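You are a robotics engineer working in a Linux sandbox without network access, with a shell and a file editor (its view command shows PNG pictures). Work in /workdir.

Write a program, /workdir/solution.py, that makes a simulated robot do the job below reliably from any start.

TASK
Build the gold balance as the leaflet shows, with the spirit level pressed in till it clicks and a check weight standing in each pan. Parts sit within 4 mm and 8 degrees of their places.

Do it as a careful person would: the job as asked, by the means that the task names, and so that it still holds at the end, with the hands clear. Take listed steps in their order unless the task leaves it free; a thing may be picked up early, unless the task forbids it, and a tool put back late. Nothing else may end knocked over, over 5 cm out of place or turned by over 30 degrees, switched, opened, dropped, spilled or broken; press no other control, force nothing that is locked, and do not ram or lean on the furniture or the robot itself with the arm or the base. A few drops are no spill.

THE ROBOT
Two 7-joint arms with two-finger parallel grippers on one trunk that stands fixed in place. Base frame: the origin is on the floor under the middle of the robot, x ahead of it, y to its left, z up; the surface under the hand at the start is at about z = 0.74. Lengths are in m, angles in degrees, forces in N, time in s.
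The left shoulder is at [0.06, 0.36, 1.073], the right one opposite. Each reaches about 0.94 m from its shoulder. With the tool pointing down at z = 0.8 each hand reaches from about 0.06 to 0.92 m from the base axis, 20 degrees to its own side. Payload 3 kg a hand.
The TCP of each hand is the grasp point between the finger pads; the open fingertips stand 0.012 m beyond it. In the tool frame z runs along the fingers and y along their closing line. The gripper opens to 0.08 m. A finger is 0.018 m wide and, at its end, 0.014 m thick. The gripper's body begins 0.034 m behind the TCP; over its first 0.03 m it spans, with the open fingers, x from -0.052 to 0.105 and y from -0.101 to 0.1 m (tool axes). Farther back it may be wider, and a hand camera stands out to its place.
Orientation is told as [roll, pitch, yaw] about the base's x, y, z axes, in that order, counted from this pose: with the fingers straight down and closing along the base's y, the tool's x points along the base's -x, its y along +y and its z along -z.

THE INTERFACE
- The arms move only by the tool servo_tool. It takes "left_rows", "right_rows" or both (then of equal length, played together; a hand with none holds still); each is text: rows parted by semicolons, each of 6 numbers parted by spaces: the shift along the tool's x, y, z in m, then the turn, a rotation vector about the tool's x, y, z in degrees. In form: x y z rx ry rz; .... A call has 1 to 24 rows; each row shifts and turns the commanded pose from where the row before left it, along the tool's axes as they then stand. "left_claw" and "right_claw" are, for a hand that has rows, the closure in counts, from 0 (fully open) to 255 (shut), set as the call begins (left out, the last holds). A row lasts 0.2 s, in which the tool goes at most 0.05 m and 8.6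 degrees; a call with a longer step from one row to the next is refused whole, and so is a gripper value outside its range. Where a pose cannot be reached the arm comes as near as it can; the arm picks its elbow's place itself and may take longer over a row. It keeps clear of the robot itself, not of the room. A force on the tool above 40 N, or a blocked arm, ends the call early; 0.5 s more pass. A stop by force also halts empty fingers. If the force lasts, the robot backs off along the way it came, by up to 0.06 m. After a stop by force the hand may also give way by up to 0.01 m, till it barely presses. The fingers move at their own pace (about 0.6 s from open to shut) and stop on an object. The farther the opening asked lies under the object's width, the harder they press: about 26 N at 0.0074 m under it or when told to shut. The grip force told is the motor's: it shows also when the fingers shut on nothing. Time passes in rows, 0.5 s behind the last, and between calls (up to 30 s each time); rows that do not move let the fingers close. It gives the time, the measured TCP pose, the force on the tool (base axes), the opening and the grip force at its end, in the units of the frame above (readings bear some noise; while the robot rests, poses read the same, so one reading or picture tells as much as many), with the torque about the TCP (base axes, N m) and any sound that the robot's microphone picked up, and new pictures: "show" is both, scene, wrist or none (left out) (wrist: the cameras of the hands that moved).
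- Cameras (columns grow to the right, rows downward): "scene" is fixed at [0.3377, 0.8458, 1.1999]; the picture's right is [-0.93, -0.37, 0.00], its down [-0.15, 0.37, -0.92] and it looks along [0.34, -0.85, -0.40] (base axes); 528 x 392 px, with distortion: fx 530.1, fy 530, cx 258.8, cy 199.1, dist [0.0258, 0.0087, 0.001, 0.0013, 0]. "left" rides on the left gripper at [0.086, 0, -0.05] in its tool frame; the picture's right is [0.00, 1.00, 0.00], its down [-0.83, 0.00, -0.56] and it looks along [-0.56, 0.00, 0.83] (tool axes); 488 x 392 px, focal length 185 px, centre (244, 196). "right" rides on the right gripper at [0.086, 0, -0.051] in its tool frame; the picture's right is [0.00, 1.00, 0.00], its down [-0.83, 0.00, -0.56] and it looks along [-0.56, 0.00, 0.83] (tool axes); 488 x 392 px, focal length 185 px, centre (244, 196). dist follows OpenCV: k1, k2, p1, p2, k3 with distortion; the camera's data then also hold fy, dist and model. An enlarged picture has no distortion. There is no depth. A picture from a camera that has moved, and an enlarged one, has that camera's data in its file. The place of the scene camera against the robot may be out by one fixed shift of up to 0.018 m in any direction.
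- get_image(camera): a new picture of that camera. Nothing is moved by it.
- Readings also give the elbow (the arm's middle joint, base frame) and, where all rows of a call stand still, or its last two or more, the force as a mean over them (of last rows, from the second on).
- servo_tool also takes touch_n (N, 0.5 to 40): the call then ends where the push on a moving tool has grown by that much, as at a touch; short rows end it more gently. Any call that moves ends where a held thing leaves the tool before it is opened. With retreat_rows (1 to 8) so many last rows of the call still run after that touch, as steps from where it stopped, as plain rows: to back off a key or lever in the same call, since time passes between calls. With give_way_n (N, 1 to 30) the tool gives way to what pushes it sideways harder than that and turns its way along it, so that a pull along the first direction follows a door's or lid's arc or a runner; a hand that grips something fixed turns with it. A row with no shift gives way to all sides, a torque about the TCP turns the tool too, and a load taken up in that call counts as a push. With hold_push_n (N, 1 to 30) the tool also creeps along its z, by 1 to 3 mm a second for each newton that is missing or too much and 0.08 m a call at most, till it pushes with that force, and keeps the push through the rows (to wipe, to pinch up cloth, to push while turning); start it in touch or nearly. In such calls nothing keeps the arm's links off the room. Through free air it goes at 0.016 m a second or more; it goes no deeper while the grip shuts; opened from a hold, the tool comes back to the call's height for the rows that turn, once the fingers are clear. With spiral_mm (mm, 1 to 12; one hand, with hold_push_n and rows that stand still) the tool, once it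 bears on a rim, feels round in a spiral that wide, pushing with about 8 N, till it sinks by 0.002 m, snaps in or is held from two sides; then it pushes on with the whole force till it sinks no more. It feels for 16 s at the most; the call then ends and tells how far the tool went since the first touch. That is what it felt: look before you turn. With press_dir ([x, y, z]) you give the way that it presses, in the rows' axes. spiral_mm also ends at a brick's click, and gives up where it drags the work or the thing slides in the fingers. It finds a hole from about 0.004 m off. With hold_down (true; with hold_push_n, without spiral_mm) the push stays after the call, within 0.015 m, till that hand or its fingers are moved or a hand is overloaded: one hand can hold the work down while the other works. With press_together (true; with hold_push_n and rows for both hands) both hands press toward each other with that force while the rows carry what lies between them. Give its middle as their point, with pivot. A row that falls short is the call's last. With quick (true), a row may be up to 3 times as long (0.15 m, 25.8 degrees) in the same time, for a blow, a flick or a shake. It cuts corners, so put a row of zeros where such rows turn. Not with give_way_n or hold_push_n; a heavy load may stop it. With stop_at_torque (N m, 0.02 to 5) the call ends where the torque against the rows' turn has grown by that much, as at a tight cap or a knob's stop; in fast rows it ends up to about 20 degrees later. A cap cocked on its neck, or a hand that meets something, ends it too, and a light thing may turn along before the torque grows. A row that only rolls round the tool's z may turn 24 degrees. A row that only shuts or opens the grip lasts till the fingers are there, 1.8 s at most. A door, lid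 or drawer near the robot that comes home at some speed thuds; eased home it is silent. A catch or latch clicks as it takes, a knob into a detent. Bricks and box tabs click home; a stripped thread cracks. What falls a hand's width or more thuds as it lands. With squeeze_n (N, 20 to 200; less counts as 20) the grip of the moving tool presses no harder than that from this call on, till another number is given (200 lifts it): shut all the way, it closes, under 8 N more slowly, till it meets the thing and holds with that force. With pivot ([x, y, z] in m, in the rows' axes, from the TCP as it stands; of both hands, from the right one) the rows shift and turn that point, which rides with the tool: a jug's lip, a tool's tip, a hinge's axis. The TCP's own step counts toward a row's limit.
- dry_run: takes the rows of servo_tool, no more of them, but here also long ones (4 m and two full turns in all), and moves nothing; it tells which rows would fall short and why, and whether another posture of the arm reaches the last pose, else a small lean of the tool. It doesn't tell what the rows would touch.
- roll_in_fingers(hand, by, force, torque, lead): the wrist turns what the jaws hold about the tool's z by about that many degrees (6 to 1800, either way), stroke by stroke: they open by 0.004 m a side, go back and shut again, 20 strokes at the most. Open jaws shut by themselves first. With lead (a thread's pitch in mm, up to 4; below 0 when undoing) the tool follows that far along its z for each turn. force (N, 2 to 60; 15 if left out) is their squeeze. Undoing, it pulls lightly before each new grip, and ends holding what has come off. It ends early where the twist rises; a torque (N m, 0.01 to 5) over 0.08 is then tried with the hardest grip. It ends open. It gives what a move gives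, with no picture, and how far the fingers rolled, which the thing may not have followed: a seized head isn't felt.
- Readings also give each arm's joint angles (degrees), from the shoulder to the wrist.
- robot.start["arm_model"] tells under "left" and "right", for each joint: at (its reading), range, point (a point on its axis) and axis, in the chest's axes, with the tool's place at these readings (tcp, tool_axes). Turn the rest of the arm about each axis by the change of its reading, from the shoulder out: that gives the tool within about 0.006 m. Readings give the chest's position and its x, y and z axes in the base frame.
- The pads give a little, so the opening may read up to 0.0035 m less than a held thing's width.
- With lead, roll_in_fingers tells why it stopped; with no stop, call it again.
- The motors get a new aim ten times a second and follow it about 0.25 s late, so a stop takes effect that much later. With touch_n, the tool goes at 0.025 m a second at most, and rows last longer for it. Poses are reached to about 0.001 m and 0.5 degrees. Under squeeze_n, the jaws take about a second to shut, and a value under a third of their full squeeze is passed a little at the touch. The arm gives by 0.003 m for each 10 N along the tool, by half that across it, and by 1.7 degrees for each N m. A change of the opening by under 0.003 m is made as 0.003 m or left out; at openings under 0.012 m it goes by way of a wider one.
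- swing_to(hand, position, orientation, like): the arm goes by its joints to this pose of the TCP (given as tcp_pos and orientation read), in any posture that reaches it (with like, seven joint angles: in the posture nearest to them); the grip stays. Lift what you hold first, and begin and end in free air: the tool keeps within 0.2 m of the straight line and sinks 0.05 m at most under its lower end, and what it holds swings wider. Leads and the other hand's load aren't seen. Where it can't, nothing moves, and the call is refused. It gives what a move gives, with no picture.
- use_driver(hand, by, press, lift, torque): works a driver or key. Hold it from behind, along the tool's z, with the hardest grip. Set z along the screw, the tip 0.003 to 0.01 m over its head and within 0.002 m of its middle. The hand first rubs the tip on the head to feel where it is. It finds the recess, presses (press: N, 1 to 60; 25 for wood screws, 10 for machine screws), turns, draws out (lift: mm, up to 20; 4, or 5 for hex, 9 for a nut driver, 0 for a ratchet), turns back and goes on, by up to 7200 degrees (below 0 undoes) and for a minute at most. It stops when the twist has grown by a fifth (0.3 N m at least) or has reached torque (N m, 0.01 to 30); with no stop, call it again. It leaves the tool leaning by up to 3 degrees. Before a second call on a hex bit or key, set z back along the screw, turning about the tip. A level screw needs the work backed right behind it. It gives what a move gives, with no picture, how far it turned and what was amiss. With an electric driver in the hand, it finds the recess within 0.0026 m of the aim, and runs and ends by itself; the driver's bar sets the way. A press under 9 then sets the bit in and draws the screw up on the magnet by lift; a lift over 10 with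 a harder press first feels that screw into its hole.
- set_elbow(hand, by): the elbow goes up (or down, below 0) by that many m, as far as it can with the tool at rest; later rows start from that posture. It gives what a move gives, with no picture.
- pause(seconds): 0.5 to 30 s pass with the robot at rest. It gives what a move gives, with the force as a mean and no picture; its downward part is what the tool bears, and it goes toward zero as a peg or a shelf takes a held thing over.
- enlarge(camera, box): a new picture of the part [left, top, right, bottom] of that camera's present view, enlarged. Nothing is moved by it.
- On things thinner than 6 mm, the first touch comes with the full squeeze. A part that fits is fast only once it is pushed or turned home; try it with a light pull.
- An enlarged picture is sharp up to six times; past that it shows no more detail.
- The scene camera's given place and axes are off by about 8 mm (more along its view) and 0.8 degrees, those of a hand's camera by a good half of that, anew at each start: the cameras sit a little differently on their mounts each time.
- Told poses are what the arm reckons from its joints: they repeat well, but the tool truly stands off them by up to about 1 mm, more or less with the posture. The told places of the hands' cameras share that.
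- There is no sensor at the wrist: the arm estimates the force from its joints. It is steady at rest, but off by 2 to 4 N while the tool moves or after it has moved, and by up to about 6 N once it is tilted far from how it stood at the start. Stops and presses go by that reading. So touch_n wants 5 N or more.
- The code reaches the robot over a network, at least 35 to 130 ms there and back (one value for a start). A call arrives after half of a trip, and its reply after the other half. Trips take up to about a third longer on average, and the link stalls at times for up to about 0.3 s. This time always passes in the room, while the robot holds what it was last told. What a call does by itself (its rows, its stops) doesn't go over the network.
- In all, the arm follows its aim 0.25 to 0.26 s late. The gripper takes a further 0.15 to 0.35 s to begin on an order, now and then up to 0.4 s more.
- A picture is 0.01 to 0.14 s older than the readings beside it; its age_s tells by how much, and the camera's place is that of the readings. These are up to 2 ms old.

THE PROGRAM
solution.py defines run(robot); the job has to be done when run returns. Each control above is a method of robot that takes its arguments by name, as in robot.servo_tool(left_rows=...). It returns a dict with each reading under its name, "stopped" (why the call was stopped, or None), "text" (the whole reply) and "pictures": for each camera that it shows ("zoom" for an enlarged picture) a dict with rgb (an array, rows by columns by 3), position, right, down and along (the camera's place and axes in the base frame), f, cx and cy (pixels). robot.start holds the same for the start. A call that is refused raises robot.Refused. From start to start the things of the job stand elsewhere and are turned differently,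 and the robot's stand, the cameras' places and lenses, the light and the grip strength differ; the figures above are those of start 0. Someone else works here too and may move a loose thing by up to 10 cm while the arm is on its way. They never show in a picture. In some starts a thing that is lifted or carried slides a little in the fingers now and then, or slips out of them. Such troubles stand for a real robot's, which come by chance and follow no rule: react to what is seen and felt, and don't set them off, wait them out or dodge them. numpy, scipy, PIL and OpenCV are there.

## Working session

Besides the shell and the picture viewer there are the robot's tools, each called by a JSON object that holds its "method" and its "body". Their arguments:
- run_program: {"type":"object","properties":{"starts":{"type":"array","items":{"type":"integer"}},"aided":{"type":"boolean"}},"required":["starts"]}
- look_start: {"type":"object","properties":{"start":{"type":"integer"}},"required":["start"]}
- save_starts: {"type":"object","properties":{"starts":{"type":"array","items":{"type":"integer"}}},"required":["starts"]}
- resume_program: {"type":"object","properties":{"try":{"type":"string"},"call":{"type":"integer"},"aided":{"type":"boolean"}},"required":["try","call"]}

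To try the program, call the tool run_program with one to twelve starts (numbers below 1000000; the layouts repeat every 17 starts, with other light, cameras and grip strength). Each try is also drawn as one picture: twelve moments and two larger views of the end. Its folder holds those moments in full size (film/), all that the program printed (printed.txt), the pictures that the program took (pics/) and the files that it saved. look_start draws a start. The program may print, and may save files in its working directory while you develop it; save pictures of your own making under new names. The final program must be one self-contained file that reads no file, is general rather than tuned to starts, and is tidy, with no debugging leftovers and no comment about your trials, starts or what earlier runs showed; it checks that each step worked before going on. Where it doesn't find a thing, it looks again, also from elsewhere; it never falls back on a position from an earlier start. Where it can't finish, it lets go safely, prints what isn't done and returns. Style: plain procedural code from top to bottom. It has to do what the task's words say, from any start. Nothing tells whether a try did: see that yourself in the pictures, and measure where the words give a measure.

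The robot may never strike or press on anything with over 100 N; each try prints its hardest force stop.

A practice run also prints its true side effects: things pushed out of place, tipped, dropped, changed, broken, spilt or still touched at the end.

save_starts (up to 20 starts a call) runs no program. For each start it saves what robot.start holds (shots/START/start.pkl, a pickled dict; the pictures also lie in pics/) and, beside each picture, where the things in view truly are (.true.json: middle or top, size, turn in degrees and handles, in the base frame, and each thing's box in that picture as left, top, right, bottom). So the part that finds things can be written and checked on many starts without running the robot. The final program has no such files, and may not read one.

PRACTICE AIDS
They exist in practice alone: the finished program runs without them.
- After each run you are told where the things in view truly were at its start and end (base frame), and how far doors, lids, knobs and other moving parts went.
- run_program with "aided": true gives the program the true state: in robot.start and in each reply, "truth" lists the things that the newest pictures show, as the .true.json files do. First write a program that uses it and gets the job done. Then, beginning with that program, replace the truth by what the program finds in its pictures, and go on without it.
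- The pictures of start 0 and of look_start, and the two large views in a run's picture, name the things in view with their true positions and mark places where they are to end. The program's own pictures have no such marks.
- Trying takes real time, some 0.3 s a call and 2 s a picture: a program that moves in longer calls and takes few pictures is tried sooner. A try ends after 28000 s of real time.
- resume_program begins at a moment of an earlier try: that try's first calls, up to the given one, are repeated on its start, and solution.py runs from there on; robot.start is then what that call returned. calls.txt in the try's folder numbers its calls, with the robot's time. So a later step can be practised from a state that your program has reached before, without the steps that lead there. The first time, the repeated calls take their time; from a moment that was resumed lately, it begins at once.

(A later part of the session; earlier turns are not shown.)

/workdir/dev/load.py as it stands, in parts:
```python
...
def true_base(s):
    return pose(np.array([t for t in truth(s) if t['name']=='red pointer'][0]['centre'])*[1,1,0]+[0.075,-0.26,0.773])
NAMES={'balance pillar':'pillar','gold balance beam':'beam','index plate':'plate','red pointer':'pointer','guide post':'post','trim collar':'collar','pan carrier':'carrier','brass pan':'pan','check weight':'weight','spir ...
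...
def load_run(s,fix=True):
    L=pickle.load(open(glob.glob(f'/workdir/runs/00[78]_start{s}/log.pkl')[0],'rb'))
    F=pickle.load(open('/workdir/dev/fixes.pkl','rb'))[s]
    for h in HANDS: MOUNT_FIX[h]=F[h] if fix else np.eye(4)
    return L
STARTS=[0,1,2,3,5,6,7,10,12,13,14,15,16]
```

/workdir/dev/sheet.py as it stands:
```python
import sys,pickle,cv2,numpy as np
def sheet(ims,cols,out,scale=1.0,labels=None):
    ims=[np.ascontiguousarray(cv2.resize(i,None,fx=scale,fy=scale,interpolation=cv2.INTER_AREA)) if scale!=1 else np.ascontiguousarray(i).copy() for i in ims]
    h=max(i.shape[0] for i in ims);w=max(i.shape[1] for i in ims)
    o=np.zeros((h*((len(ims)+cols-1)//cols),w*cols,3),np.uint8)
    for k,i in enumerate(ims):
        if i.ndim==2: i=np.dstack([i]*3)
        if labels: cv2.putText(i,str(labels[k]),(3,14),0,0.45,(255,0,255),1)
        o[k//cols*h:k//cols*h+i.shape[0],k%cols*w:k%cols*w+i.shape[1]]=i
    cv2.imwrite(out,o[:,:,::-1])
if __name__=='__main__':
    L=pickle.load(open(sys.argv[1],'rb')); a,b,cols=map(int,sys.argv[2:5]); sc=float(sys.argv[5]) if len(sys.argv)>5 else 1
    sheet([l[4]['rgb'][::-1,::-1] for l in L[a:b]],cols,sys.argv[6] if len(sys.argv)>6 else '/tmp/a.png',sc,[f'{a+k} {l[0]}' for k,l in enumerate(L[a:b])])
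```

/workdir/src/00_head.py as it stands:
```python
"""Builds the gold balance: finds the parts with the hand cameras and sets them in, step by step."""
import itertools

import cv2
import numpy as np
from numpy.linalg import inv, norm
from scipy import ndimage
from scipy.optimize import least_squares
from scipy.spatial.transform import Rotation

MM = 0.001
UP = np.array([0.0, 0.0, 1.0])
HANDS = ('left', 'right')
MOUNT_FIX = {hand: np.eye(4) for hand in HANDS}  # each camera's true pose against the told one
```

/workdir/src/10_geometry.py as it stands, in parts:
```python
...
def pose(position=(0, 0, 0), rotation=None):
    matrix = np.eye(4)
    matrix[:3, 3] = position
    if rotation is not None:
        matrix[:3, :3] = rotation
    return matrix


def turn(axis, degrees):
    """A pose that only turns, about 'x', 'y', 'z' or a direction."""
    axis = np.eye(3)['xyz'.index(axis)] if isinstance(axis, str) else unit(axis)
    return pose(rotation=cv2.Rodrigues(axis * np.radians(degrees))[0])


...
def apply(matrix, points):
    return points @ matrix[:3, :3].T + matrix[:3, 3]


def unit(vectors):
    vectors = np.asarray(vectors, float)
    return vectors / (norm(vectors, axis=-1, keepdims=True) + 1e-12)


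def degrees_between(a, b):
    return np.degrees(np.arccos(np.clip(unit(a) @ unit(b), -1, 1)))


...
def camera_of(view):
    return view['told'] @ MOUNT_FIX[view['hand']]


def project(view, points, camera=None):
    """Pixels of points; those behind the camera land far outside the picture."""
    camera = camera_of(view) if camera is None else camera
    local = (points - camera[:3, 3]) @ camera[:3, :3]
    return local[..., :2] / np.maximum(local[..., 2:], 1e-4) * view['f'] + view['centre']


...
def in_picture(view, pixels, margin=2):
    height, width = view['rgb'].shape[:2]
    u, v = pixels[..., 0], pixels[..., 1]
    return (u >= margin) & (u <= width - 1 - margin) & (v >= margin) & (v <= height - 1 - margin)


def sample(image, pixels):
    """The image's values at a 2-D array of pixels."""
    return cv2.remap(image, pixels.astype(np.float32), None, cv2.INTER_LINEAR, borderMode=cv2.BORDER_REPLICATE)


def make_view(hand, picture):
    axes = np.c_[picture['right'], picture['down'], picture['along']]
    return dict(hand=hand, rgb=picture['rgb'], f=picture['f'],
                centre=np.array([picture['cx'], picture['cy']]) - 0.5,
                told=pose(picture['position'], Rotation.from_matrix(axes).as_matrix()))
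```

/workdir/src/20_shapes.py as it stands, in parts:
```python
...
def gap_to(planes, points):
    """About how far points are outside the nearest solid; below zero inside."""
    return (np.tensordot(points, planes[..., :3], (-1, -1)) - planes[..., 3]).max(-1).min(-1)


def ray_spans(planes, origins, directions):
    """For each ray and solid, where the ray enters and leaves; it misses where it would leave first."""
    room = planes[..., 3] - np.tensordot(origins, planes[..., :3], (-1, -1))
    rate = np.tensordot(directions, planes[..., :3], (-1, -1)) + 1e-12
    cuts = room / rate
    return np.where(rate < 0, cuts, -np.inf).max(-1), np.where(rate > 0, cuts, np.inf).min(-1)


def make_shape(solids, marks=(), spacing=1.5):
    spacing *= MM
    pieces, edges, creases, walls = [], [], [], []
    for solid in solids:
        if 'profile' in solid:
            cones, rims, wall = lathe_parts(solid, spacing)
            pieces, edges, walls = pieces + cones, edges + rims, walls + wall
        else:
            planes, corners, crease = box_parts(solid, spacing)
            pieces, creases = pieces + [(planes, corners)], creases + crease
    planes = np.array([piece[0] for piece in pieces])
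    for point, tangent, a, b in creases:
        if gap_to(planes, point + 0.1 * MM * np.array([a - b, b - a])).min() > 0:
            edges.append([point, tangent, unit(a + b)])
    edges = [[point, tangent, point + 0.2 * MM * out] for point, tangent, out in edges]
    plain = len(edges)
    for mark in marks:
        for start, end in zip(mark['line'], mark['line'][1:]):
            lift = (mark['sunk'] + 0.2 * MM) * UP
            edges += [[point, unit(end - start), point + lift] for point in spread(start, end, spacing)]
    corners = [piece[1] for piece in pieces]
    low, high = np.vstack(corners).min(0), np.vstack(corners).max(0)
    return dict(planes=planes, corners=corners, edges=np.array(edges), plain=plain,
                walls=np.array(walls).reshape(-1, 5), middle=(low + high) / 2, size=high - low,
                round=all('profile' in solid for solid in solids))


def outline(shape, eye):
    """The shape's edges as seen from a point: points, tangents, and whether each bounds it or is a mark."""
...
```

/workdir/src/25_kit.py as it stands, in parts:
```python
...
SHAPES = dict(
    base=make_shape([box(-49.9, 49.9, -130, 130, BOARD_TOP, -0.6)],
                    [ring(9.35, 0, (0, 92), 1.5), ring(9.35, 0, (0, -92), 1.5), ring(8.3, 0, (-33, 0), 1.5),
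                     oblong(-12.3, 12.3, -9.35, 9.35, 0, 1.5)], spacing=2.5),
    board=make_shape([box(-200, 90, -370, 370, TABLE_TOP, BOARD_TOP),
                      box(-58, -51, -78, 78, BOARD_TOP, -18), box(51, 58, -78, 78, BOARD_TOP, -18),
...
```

View /tmp/a.png

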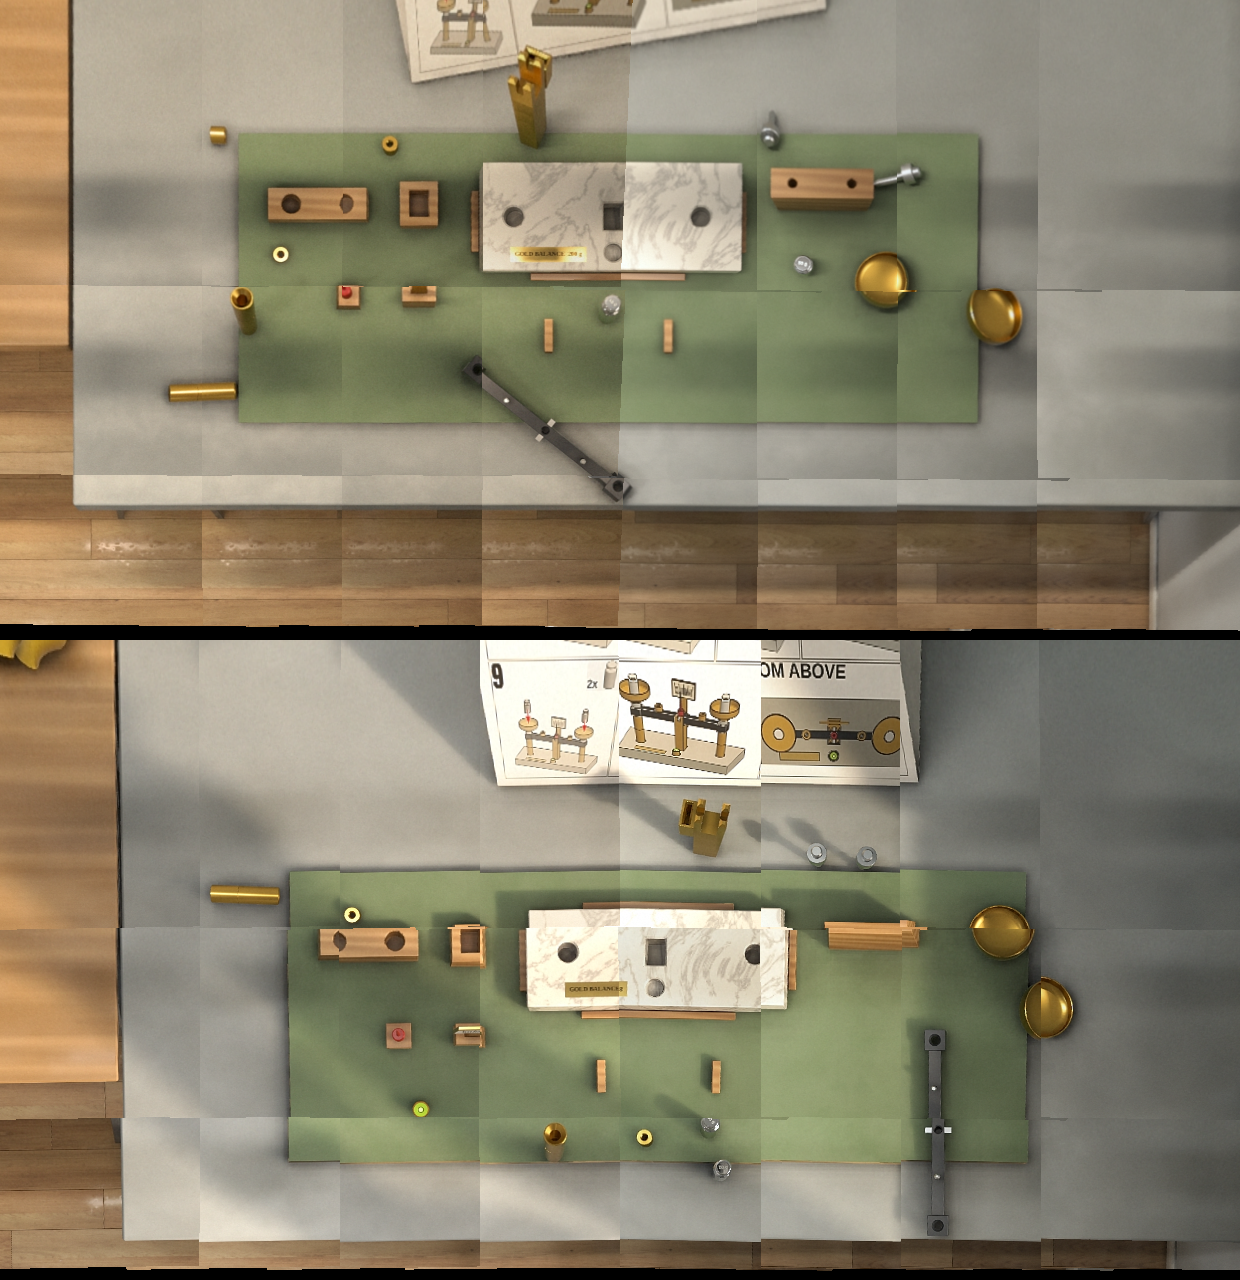

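View /tmp/b.png

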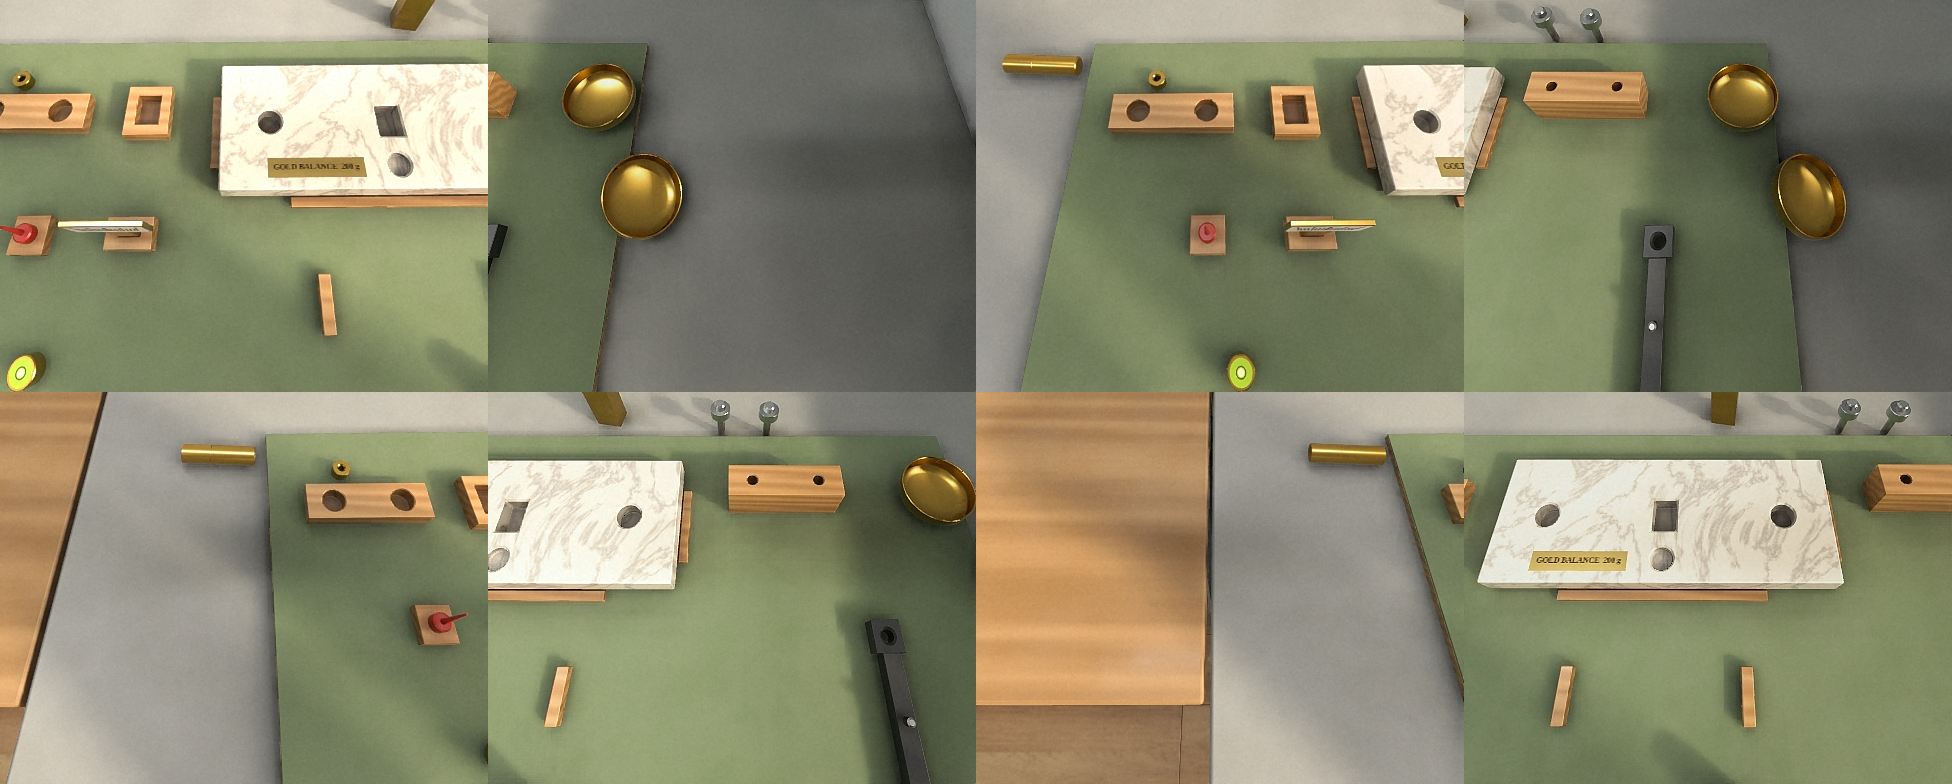

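```bash
cd /workdir; cat > dev/t4.py <<'E'
exec(open('/workdir/dev/load.py').read())
ims=[];lab=[]
want=sys.argv[1].split(',')
for s in STARTS:
    L=load_run(s)
    C=L[40:]
    for i in range(0,len(C),3):
        t=C[i][5]
        if NAMES.get(t['name']) in want and (t['tilt']>10 or len(sys.argv)>2):
            for l in C[i:i+3]:
                ims.append(l[4]['rgb'][::-1,::-1]); lab.append(f"{s} {NAMES[t['name']]} t{t['tilt']} y{t['yaw']}")
sheet(ims[:54],9,'/tmp/a.png',0.42,lab)
print(len(ims))
E
OMP_NUM_THREADS=1 python dev/t4.py post,level,collar,weight,pillar,pan
```

```text
48
```

View /tmp/a.png

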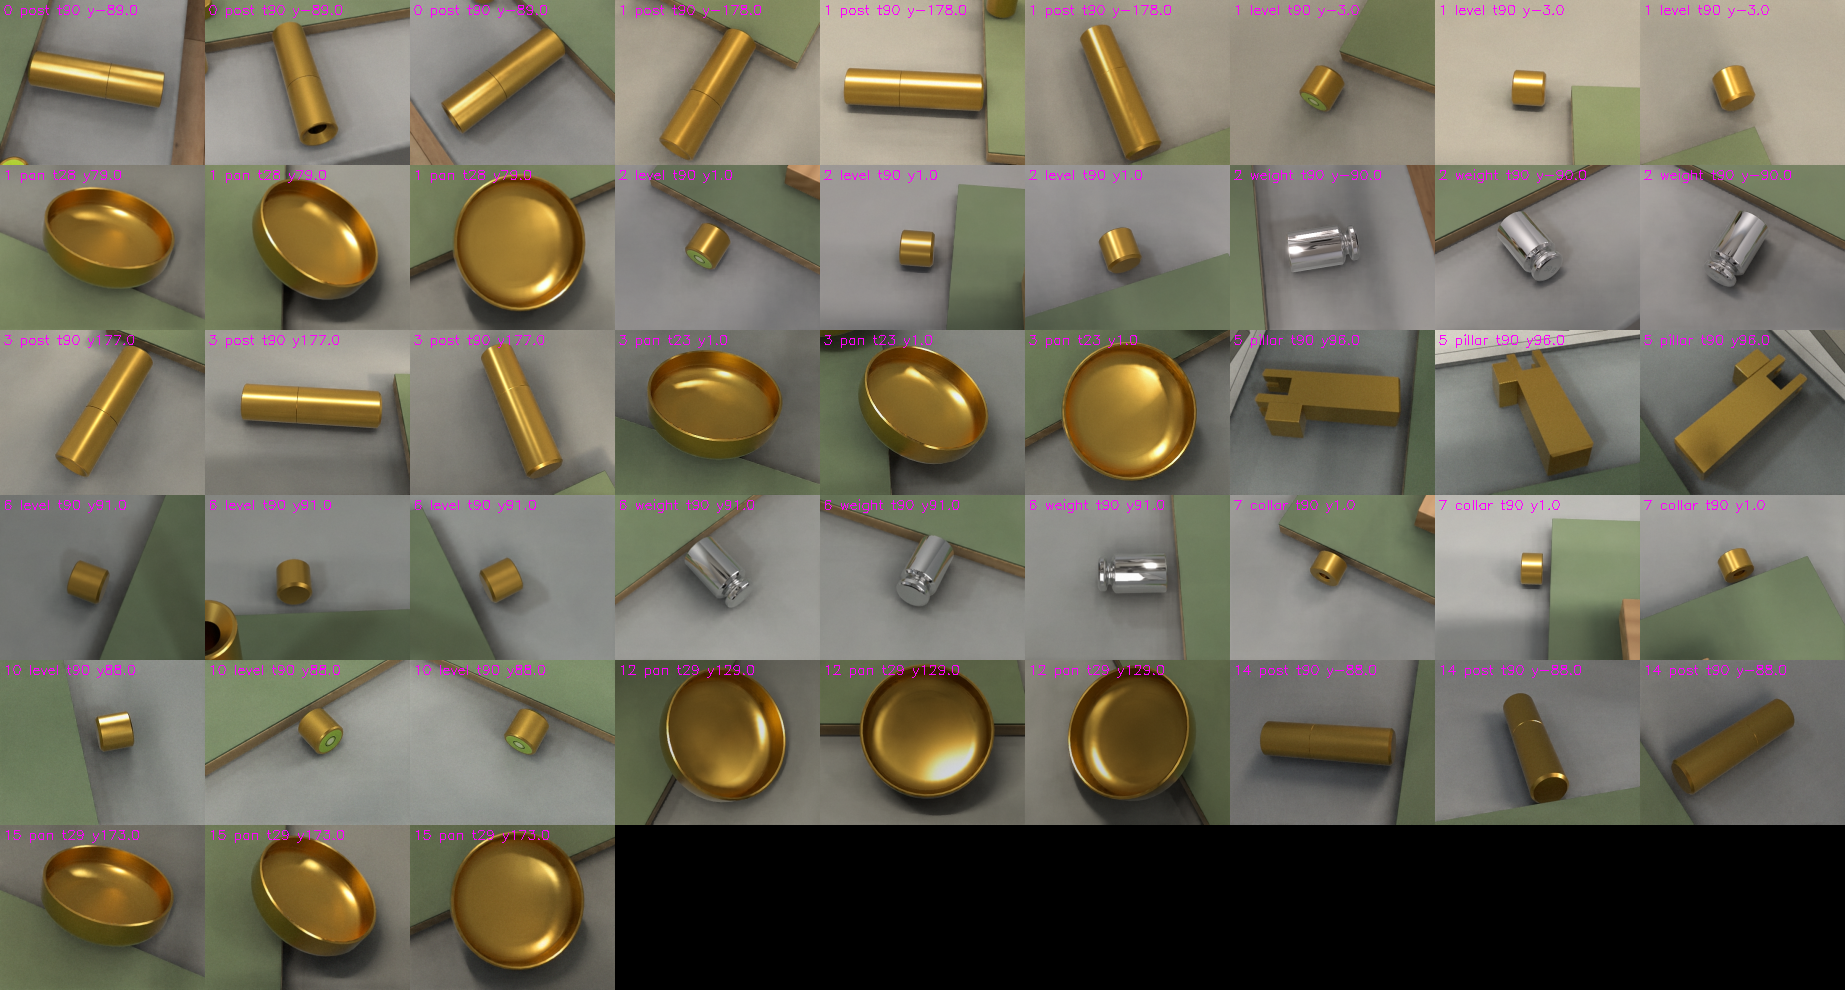

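```bash
cd /workdir; cat > src/35_search.py <<'E'
# ---------------------------------------------------------------- searching pictures for things

def cells_of(points):
    """Indices of points in a height map, whose cells are 1 mm wide."""
    cells = np.rint((points[..., :2] - MAP_CORNER) / MM).astype(int)
    return np.clip(cells[..., 0], 0, MAP_SIZE[0] - 1), np.clip(cells[..., 1], 0, MAP_SIZE[1] - 1)


def height_map(things, floor):
    """The height of the things, a list of (kind, pose), as seen from above; floor is a height or a map."""
    heights = np.full(MAP_SIZE, floor, np.float32)
    for kind, where in things:
        for planes, corners in zip(SHAPES[kind]['planes'], SHAPES[kind]['corners']):
            rows, cols = cells_of(apply(where, corners))
            patch = np.s_[rows.min():rows.max() + 1, cols.min():cols.max() + 1]
            x, y = np.mgrid[patch] * MM + MAP_CORNER[:, None, None]
            enters, leaves = ray_spans(planes[None], apply(inv(where), np.dstack([x, y, 0 * x])), where[2, :3])
            heights[patch] = np.maximum(heights[patch], np.where(enters < leaves, leaves, 0)[..., 0])
    return heights


def set_down(kind, poses, heights):
    """The poses, each raised or lowered till the part rests on the height map."""
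    points = SHAPES[kind]['skin'] @ poses[:, :3, :3].transpose(0, 2, 1) + poses[:, None, :3, 3]
    poses[:, 2, 3] += (heights[cells_of(points)] - points[..., 2]).max(1)
    return poses


def colour_maps(rgb):
    """How much each pixel looks like each material, from 0 to 1."""
    red, green, blue = cv2.split(cv2.GaussianBlur(rgb.astype(np.float32), (0, 0), 1.0) + 6)
    top = np.maximum(np.maximum(red, green), blue)
    yellow = (np.minimum(red, green) - blue) / top
    mat = ramp((green - red) / top, 0.03, 0.09) * ramp((green - blue) / top, 0.08, 0.16) * ramp(yellow, 0.45, 0.35)
    grey = ramp((red - blue) / top, 0.4, 0.25) * (1 - 0.7 * mat)
    around = cv2.medianBlur(np.minimum(top, 255).astype(np.uint8), 61)
    return dict(mat=mat, brass=ramp(yellow, 0.3, 0.46), red=ramp((red - green) / top, 0.35, 0.5), steel=grey,
                black=grey * ramp(top / around, 0.95, 0.7), paper=grey * ramp(top / np.median(top), 0.6, 1.0))


def search_maps(view, known):
    """The view with maps of its materials and of its edges' directions, without the edges of known things."""
    smooth = cv2.GaussianBlur(np.sqrt(view['rgb'].astype(np.float32) + 8), (0, 0), 0.8)
    down, right = np.gradient(smooth, axis=(0, 1))
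    field = ((right + 1j * down) ** 2).sum(2)
    field = field / (abs(field) + 9 * np.median(abs(field)) + 0.02)
    field = np.dstack([field.real, field.imag]).astype(np.float32)
    eye = camera_of(view)[:3, 3]
    for kind, where in known:
        points, tangents, _ = outline(SHAPES[kind], apply(inv(where), eye))
        ends = project(view, apply(where, points[:, None] + 2 * MM * tangents[:, None] * [[-1], [1]]))
        cv2.polylines(field, list(ends[in_picture(view, ends[:, 0], -9)].round().astype(np.int32)), False, (0, 0), 3)
    maps = colour_maps(view['rgb'])
    for blur in (2.5, 1.0):
        maps[blur] = cv2.GaussianBlur(field, (0, 0), blur) * max(1.1, blur / 1.4)
    return dict(view, **maps)


@functools.lru_cache(None)
def stencil(kind, polar, azimuth):
    """Some points of a shape's outline, and points just beside them on it, as seen from a direction."""
    shape = SHAPES[kind]
    eye = shape['middle'] + (turn('z', azimuth) @ turn('y', polar + 1))[:3, 2] * 0.33
    points, tangents, bounding = outline(shape, eye)
    order = np.repeat(np.arange(len(points)), np.where(bounding, 4, 1))
    picks = order[np.linspace(0, len(order) - 1, 40).astype(int)]
    return np.r_[points[picks], points[picks] + MM * tangents[picks], shape['inside']].astype(np.float32)


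def likeness(kind, poses, views, blur):
    """For each pose, how well the views show the shape's outline and material there (about 0 to 1)."""
    shape, total, shown = SHAPES[kind], np.zeros(len(poses)), np.zeros(len(poses))
    middles = poses[:, :3, :3] @ shape['middle'] + poses[:, :3, 3]
    for view in views:
        camera = camera_of(view)
        near = np.flatnonzero(in_picture(view, project(view, middles), -norm(shape['size']) * view['f']))
        for some in np.array_split(near, len(near) // 8000 + 1) if len(near) else []:
            axes = poses[some, :3, :3]
            sight = unit(np.einsum('nji,nj->ni', axes, camera[:3, 3] - middles[some]))
            azimuth = np.arctan2(sight[:, 1], sight[:, 0])
            if shape['round']:
                axes, azimuth = axes @ Rotation.from_rotvec(np.outer(azimuth, UP)).as_matrix(), 0 * azimuth
            steps = np.rint(np.degrees([np.arccos(sight[:, 2]), azimuth % (2 * np.pi)]) / [[10], [20]]).astype(int)
            keys, index = np.unique(steps[0] * 100 + steps[1], return_inverse=True)
            points = np.array([stencil(kind, key // 100 * 10, key % 100 * 20) for key in keys])[index]
            local = points @ (axes.transpose(0, 2, 1) @ camera[:3, :3]).astype(np.float32)
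            local += ((poses[some, :3, 3] - camera[:3, 3]) @ camera[:3, :3])[:, None]
            pixels = local[..., :2] / local[..., 2:] * np.float32(view['f']) + view['centre'].astype(np.float32)
            on, inside = pixels[:, :40], pixels[:, 80:]
            u, v = np.moveaxis(pixels[:, 40:80] - on, 2, 0)
            field = sample(view[blur], on)
            edges = (field[..., 0] * (v * v - u * u) - field[..., 1] * 2 * u * v) / (u * u + v * v + 1e-6)
            colour = sample(view[MATERIAL[kind]], inside).mean(1)
            seen = in_picture(view, on)
            total[some] += (np.clip(edges, -0.1, 0.8) * seen).mean(1) * (0.2 + 0.8 * colour)
            shown[some] += seen.mean(1)
    return total / (shown + 0.6)


def best_apart(kind, poses, scores, count, gap):
    """The best poses, of which no two are alike: about as far apart as the gap at some point of the shape."""
    shape = SHAPES[kind]
    probes = shape['middle'] + np.r_[np.diag(shape['size']), -np.diag(shape['size'])] / 2
    order = np.argsort(-scores)[:6000]
    places = (poses[order, :3, :3] @ probes.T + poses[order, :3, 3:])[..., [2, 5] if shape['round'] else slice(6)]
    chosen = []
    while len(order) and len(chosen) < count:
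        chosen.append(order[0])
        others = norm(places - places[0], axis=1).max(1) > gap
        order, places = order[others], places[others]
    return poses[chosen], scores[chosen]


def improve(kind, poses, views, heights, shift, angles, blur):
    """For each pose, the best of a cloud of poses about it, each resting on the height map."""
    middle = SHAPES[kind]['middle']
    changes = np.r_[np.zeros((1, 5)), np.random.default_rng(len(poses)).normal(size=(79, 5))]
    cloud = np.repeat(poses[:, None], len(changes), 1)
    cloud[..., :3, :3] = Rotation.from_rotvec(changes[:, 2:] * angles, degrees=True).as_matrix() @ cloud[..., :3, :3]
    cloud[..., :3, 3] += (poses[:, None, :3, :3] - cloud[..., :3, :3]) @ middle
    cloud[..., :2, 3] += changes[:, :2] * shift
    cloud = set_down(kind, cloud.reshape(-1, 4, 4), heights)
    scores = likeness(kind, cloud, views, blur)
    best = scores.reshape(len(poses), -1).argmax(1) + np.arange(len(poses)) * len(changes)
    return cloud[best], scores[best]


def poses_at(kind, spots, rests, yaws):
    """Each way to rest, at each yaw, with the shape's middle over each spot."""
    turns = np.array([turn('z', yaw) @ rest for rest in rests
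                      for yaw in (yaws[:1] if SHAPES[kind]['round'] and abs(rest[2, 2]) > 0.999 else yaws)])
    poses = np.repeat(turns[None] @ pose(-SHAPES[kind]['middle']), len(spots), 0)
    poses[..., :2, 3] += spots[:, None, :2]
    return poses.reshape(-1, 4, 4)


def likely_spots(kind, views, heights, area):
    """Spots in the area (x0, x1, y0, y1) at which the views show edges and the part's material."""
    spots = np.mgrid[area[0]:area[1]:3 * MM, area[2]:area[3]:3 * MM].transpose(1, 2, 0)
    points = np.dstack([spots, heights[cells_of(spots)] + 9 * MM])
    total, shown = 0, 0.5
    for view in views:
        edges = cv2.GaussianBlur(norm(view[1.0], axis=2), (0, 0), 5)
        sign = cv2.GaussianBlur(view[MATERIAL[kind]], (0, 0), 3) * (ramp(edges, 0, 0.5) + (kind == 'pan'))
        pixels = project(view, points)
        total, shown = total + sample(sign, pixels) * in_picture(view, pixels), shown + in_picture(view, pixels)
    order = np.argsort(-(total / shown).ravel())[:min(3000, spots.size // 6)]
    return spots.reshape(-1, 2)[order]


def search(kind, views, heights, area):
    """The likeliest poses of a kind of part in an area, with their likeness, best first."""
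    size = max(SHAPES[kind]['size'])
    step = min(20, np.degrees(8 * MM / size))
    spots = likely_spots(kind, views, heights, area)
    poses = set_down(kind, poses_at(kind, spots, RESTS[kind], np.arange(0, 360, step)), heights)
    poses, scores = best_apart(kind, poses, likeness(kind, poses, views, 2.5), 60, 8 * MM)
    for count, shift, share, blur in [(40, 2, 1, 2.5), (24, 1.3, 0.6, 1.0), (16, 0.8, 0.35, 1.0), (10, 0.5, 0.2, 1.0)]:
        poses, scores = improve(kind, poses, views, heights, shift * MM, share * step * np.array([0.7, 0.7, 0.4]), blur)
        poses, scores = best_apart(kind, poses, scores, count, 5 * MM)
    return poses, scores


E
python - <<'E'
import re
p='/workdir/src/00_head.py'; s=open(p).read()
s=s.replace("import itertools\n","import functools\nimport itertools\n")
s=s.replace("MOUNT_FIX =","MAP_CORNER, MAP_SIZE = np.array([0.1, -0.8]), (1200, 1600)\nMOUNT_FIX =")
open(p,'w').write(s)
p='/workdir/src/10_geometry.py'; s=open(p).read()
s=s.replace("def degrees_between","def ramp(values, none, full):\n    return np.clip((values - none) / (full - none), 0, 1)\n\n\ndef degrees_between")
open(p,'w').write(s)
p='/workdir/src/20_shapes.py'; s=open(p).read()
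s=s.replace("""    return dict(planes=planes, corners=corners, edges=np.array(edges), plain=plain,
""","""    cloud = np.random.default_rng(0).uniform(low, high, (4000, 3))
    skin = np.vstack([points[::1 if len(points) == 8 else 2] for points in corners])
    return dict(planes=planes, corners=corners, edges=np.array(edges), plain=plain,
                inside=cloud[gap_to(planes, cloud) < -0.5 * MM][:12], skin=skin[np.unique(skin.round(3), axis=0, return_index=True)[1]],
""")
open(p,'w').write(s)
p='/workdir/src/25_kit.py'; s=open(p).read()
s=s.rstrip()+'''
MATERIAL = dict(leaflet='paper', level='brass', collar='brass', post='brass', carrier='steel', weight='steel',
                pan='brass', pointer='red', plate='brass', pillar='brass', beam='black')
UPRIGHT, LYING, INVERTED = np.eye(4), turn('y', 90), turn('y', 180)
RESTS = dict(level=[UPRIGHT, LYING], collar=[UPRIGHT, LYING], post=[UPRIGHT, LYING], weight=[UPRIGHT, LYING],
             carrier=[UPRIGHT, turn('y', 78), turn('y', 100)], pan=[UPRIGHT, turn('y', 25), INVERTED],
             pointer=[turn('y', 70), turn('y', 97)], plate=[LYING], beam=[UPRIGHT],
             pillar=[UPRIGHT, turn('x', 90), turn('x', -90), turn('y', -90)])


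'''
open(p,'w').write(s)
E
cat > dev/t5.py <<'E'
exec(open('/workdir/dev/load.py').read())
kinds=sys.argv[1].split(',')
for s in (map(int,sys.argv[2:]) if len(sys.argv)>2 else STARTS):
    L=load_run(s); B=true_base(s); known=[('base',B),('board',B)]
    t=time.time()
    V=[search_maps(make_view(l[1],l[4]),known) for l in L if l[0]=='survey']
    H=height_map(known,0.74); T=[l[5] for l in L[40::3]]
    print('start',s,round(time.time()-t,1))
    for k in kinds:
        t=time.time()
        P,S=search(k,V,H,(0.38,0.95,-0.53,0.53))
        out=[]
        for p,sc in list(zip(P,S))[:6]:
            c=apply(p,SHAPES[k]['middle']); n=min(T,key=lambda t:norm(c-t['centre'])); d=norm(c-n['centre'])*1000
            out.append(f"{sc:.2f} {NAMES[n['name']] if d<30 else '-'} {d:.0f}/t{degrees_between(p[:3,2],UP):.0f}({n['tilt']})" if d<30 else f"{sc:.2f} -({c[0]:.2f},{c[1]:.2f})")
        print(' ',k,round(time.time()-t,1),' | '.join(out))
E
OMP_NUM_THREADS=1 python dev/t5.py level,collar,post,weight,carrier,pan,pillar,beam 0 1
```

```text
Traceback (most recent call last):
  File "/workdir/dev/t5.py", line 6, in <module>
    V=[search_maps(make_view(l[1],l[4]),known) for l in L if l[0]=='survey']
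       ~~~~~~~~~~~^^^^^^^^^^^^^^^^^^^^^^^^^^^^
  File "/workdir/src/35_search.py", line 56, in search_maps
    return dict(view, **maps)
TypeError: keywords must be strings
```

```bash
cd /workdir; sed -i 's/    return dict(view, \*\*maps)/    return view | maps/' src/35_search.py; OMP_NUM_THREADS=1 python dev/t5.py level,collar,post,weight,carrier,pan,pillar,beam 0 1
```

```text
start 0 1.1
  level 2.5 0.48 level 2/t7(0) | 0.40 collar 3/t2(0) | 0.35 level 3/t109(0) | 0.34 level 2/t85(0) | 0.34 level 2/t86(0) | 0.33 level 2/t92(0)
  collar 2.6 0.49 collar 2/t8(0) | 0.44 collar 4/t130(0) | 0.42 level 1/t10(0) | 0.42 collar 4/t126(0) | 0.41 collar 1/t5(0) | 0.41 collar 3/t70(0)
  post 6.3 0.42 post 1/t1(0) | 0.36 post 1/t91(90) | 0.33 post 2/t93(90) | 0.30 post 13/t87(90) | 0.30 post 3/t88(90) | 0.28 post 11/t90(90)
  weight 3.2 0.32 weight 4/t14(0) | 0.31 weight 1/t1(0) | 0.31 -(0.89,-0.04) | 0.30 -(0.89,-0.03) | 0.30 -(0.93,0.21) | 0.30 -(0.89,-0.05)
  carrier 8.9 0.31 -(0.92,0.19) | 0.30 -(0.90,0.06) | 0.30 -(0.92,0.17) | 0.30 -(0.92,0.19) | 0.30 -(0.92,0.21) | 0.30 -(0.90,0.03)
  pan 6.1 0.55 pan 0/t2(0) | 0.51 pan 1/t5(0) | 0.48 pan 9/t160(0) | 0.47 pan 3/t16(0) | 0.46 pan 3/t28(0) | 0.45 pan 8/t163(0)
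  pillar 31.6 0.38 pillar 1/t1(0) | 0.24 pillar 11/t1(0) | 0.22 pillar 9/t3(0) | 0.22 pillar 9/t4(0) | 0.21 pillar 4/t5(0) | 0.20 pillar 4/t4(0)
  beam 30.5 0.37 beam 1/t1(0) | 0.34 beam 3/t1(0) | 0.34 beam 1/t0(0) | 0.32 beam 3/t2(0) | 0.26 beam 8/t4(0) | 0.24 beam 8/t2(0)
start 1 1.2
  level 2.3 0.40 -(0.67,0.37) | 0.37 -(0.74,0.34) | 0.37 -(0.85,0.23) | 0.36 level 2/t104(90) | 0.34 level 2/t91(90) | 0.33 -(0.67,0.37)
  collar 2.3 0.53 -(0.85,0.23) | 0.49 -(0.74,0.34) | 0.44 -(0.70,-0.26) | 0.43 -(0.74,0.34) | 0.43 -(0.70,-0.26) | 0.42 -(0.85,0.23)
  post 6.7 0.49 -(0.67,0.37) | 0.40 post 1/t90(90) | 0.35 post 1/t90(90) | 0.35 post 4/t90(90) | 0.35 post 6/t89(90) | 0.33 post 6/t80(90)
  weight 3.4 0.37 -(0.51,0.00) | 0.36 -(0.51,0.00) | 0.34 weight 1/t4(0) | 0.33 weight 1/t4(0) | 0.32 -(0.93,0.16) | 0.30 -(0.51,-0.00)
  carrier 9.6 0.33 -(0.52,0.02) | 0.31 carrier 1/t77(80) | 0.31 carrier 5/t97(80) | 0.30 -(0.93,0.17) | 0.30 -(0.93,0.15) | 0.29 -(0.52,0.02)
  pan 6.4 0.54 pan 2/t27(28) | 0.54 -(0.72,-0.26) | 0.52 -(0.72,-0.26) | 0.51 pan 7/t165(28) | 0.50 -(0.72,-0.27) | 0.50 -(0.72,-0.26)
  pillar 35.0 0.37 pillar 1/t0(0) | 0.31 pillar 12/t0(0) | 0.28 pillar 5/t1(0) | 0.25 pillar 2/t5(0) | 0.22 pillar 9/t3(0) | 0.22 pillar 12/t5(0)
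  beam 39.1 0.26 beam 2/t4(7) | 0.25 beam 1/t6(7) | 0.24 beam 1/t1(7) | 0.23 beam 2/t2(7) | 0.21 beam 1/t2(7) | 0.20 beam 5/t2(7)
```

```bash
cd /workdir; cat > dev/t6.py <<'E'
exec(open('/workdir/dev/load.py').read())
ims=[]
for a in sys.argv[1:]:
    s,i=map(int,a.split(':'))
    L=load_run(s); B=true_base(s); known=[('base',B),('board',B)]
    v=search_maps(make_view(L[i][1],L[i][4]),known)
    def f(F):
        h=((np.arctan2(F[...,1],F[...,0])/np.pi+1)*90).astype(np.uint8); return cv2.cvtColor(np.dstack([h,0*h+255,np.clip(norm(F,axis=2)*255,0,255).astype(np.uint8)]),cv2.COLOR_HSV2RGB)
    ims+=[v['rgb'],f(v[1.0]),f(v[2.5]),(np.dstack([v['brass'],v['steel'],v['black']])*255).astype(np.uint8)]
sheet([i[::-1,::-1] for i in ims],4,'/tmp/a.png')
E
OMP_NUM_THREADS=1 python dev/t6.py 0:19 1:4 1:14; for s in $(seq 0 16); do python - <<E
import json
seen={}
for c in ['scene','left','right']:
    for t in json.load(open('/workdir/shots/$s/pics/000_%s.true.json'%c))['things']: seen[(t['name'],tuple(t['centre']))]=t
print($s,len(seen),[(t['centre'],t['yaw']) for t in seen.values() if t['name']=='leaflet'])
E
done
```

```text
0 16 []
1 16 []
2 16 []
3 16 []
4 16 []
5 16 []
6 16 []
7 16 []
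8 16 [([0.915, -0.005, 0.873], -94.0)]
9 16 []
10 16 []
11 16 []
12 16 []
13 16 []
14 16 []
15 16 []
16 16 []
```

View /tmp/a.png

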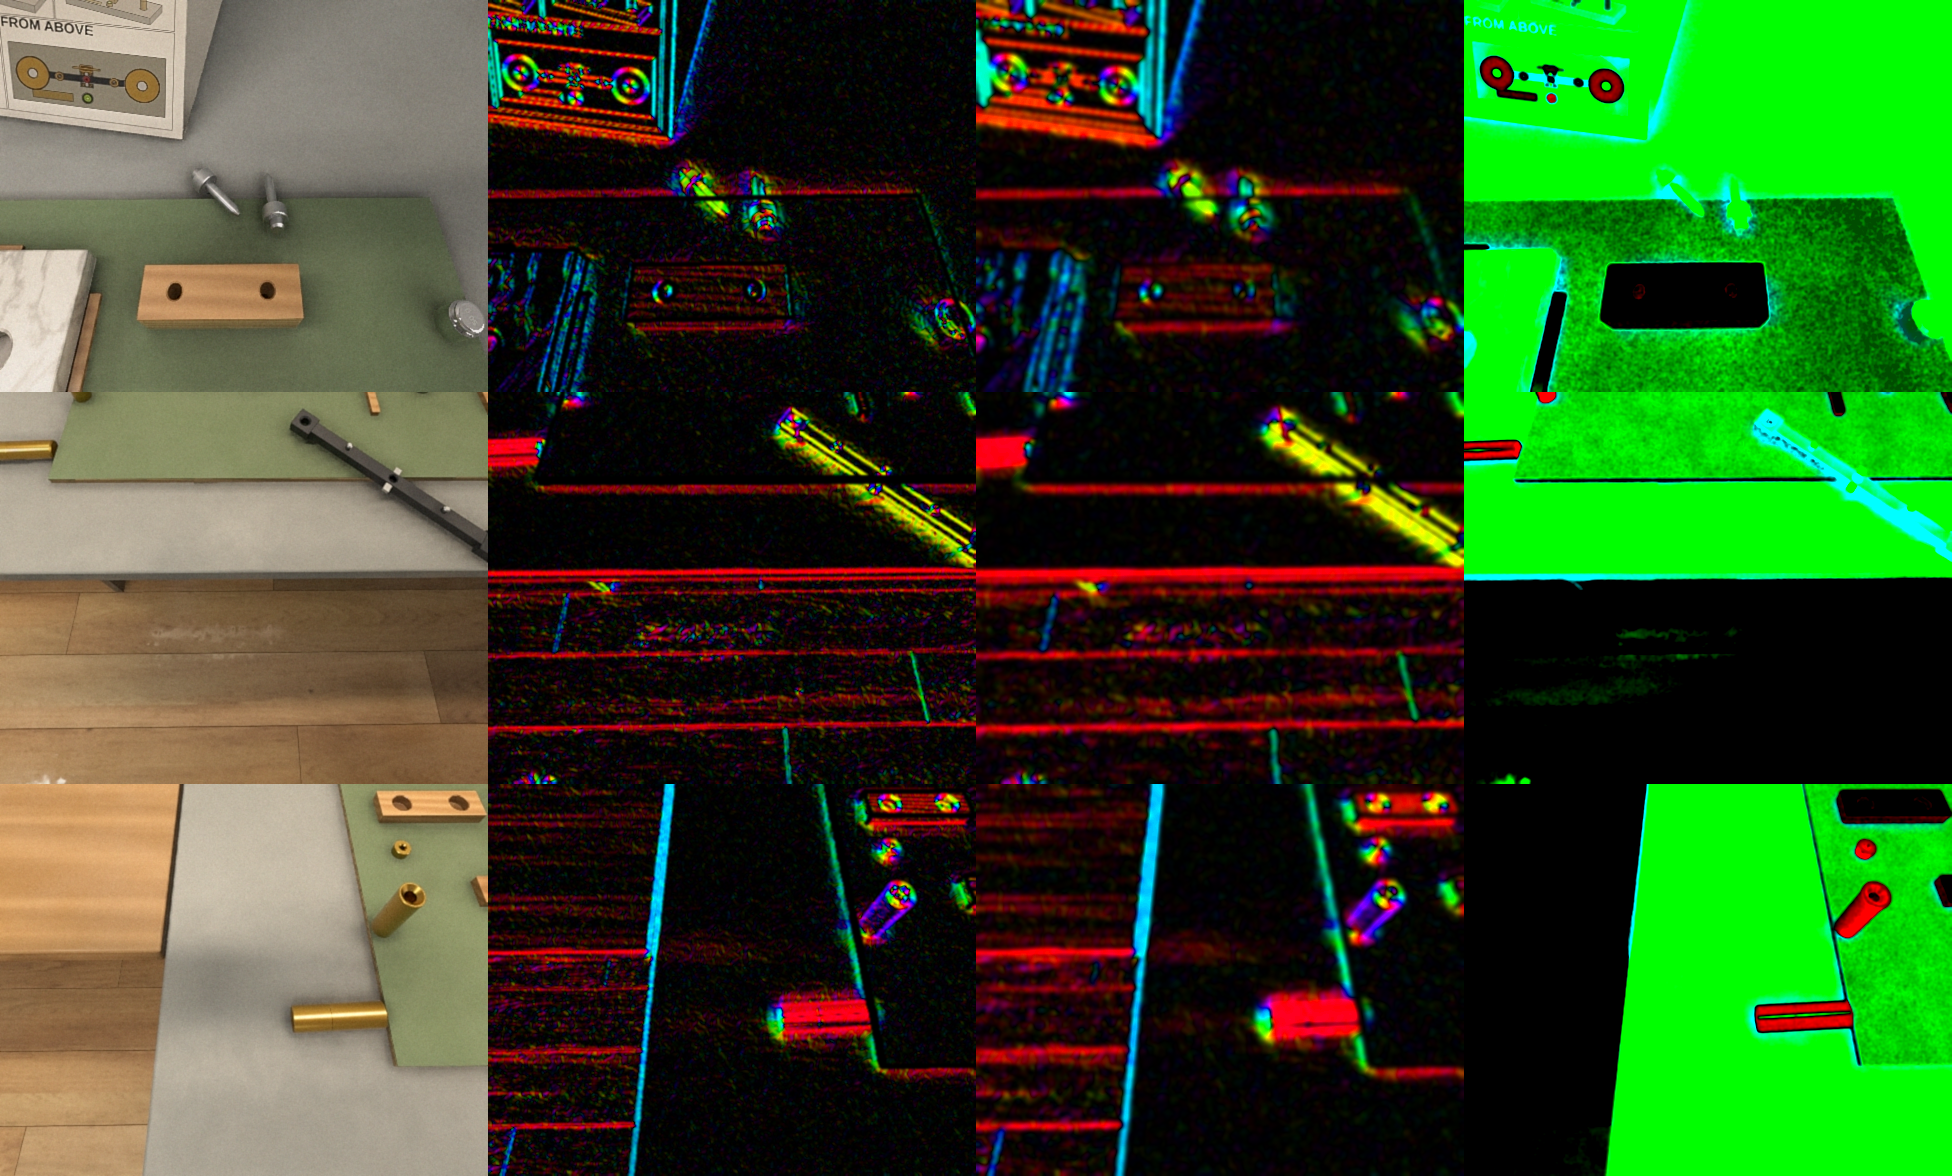

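```bash
cd /workdir; python - <<'E'
p='/workdir/src/35_search.py'; s=open(p).read()
a=s.index("def colour_maps"); b=s.index("@functools.lru_cache")
s=s[:a]+'''def colour_maps(rgb):
    """How much each pixel looks like each material, from 0 to 1."""
    red, green, blue = cv2.split(cv2.GaussianBlur(rgb.astype(np.float32), (0, 0), 1.0) + 6)
    top = np.maximum(np.maximum(red, green), blue)
    yellow = (np.minimum(red, green) - blue) / top
    mat = ramp((green - (red + blue) / 2) / top, 0.07, 0.13) * ramp(green / red, 0.9, 1.0) * ramp(yellow, 0.45, 0.35)
    grey = ramp((red - blue) / top, 0.4, 0.25) * (1 - 0.7 * mat)
    around = cv2.medianBlur(np.minimum(top, 255).astype(np.uint8), 61)
    return dict(mat=mat, brass=ramp(yellow, 0.3, 0.46), red=ramp((red - green) / top, 0.35, 0.5), steel=grey,
                black=grey * ramp(top / (around + 1.0), 0.95, 0.7), paper=grey * ramp(top / np.median(top), 0.6, 1.0))


def edge_field(rgb):
    """Thin, sharp edges as vectors whose angle is twice that of the edge's normal and whose length is up to 1."""
    shades = np.sqrt(rgb.astype(np.float32) + 8)
    down, right = np.gradient(cv2.GaussianBlur(shades, (0, 0), 0.8) - 0.8 * cv2.GaussianBlur(shades, (0, 0), 3), axis=(0, 1))
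    field = ((right + 1j * down) ** 2).sum(2)
    slope, angle = np.sqrt(abs(field)), np.angle(field)
    pixels = np.dstack(np.mgrid[:rgb.shape[0], :rgb.shape[1]][::-1])
    across = np.dstack([np.cos(angle / 2), np.sin(angle / 2)])
    ridge = (slope >= sample(slope, pixels + across)) & (slope > sample(slope, pixels - across))
    strength = np.maximum(slope - 1.5 * np.median(slope), 0) * ridge
    return np.dstack([np.cos(angle), np.sin(angle)]) * (strength / (strength + 0.15))[..., None]


def search_maps(view, known):
    """The view with maps of its materials and of its edges, without the edges of known things."""
    field, eye = edge_field(view['rgb']), camera_of(view)[:3, 3]
    for kind, where in known:
        points, tangents, _ = outline(SHAPES[kind], apply(inv(where), eye))
        ends = project(view, apply(where, points[:, None] + 2 * MM * tangents[:, None] * [[-1], [1]]))
        cv2.polylines(field, list(ends[in_picture(view, ends[:, 0], -9)].round().astype(np.int32)), False, (0, 0), 2)
    return view | colour_maps(view['rgb']) | {blur: cv2.GaussianBlur(field, (0, 0), blur) * 2.3 * blur for blur in (2.5, 1.2)}


'''+s[b:]
s=s.replace("view[1.0]","view[1.2]").replace("0.6, 1.0), (16, 0.8, 0.35, 1.0), (10, 0.5, 0.2, 1.0)","0.6, 1.2), (16, 0.8, 0.35, 1.2), (10, 0.5, 0.2, 1.2)")
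open(p,'w').write(s)
E
sed -i 's/v\[1.0\]/v[1.2]/' dev/t6.py; OMP_NUM_THREADS=1 python dev/t6.py 0:19 1:4 1:14 3:21
```

```text
(no output)
```

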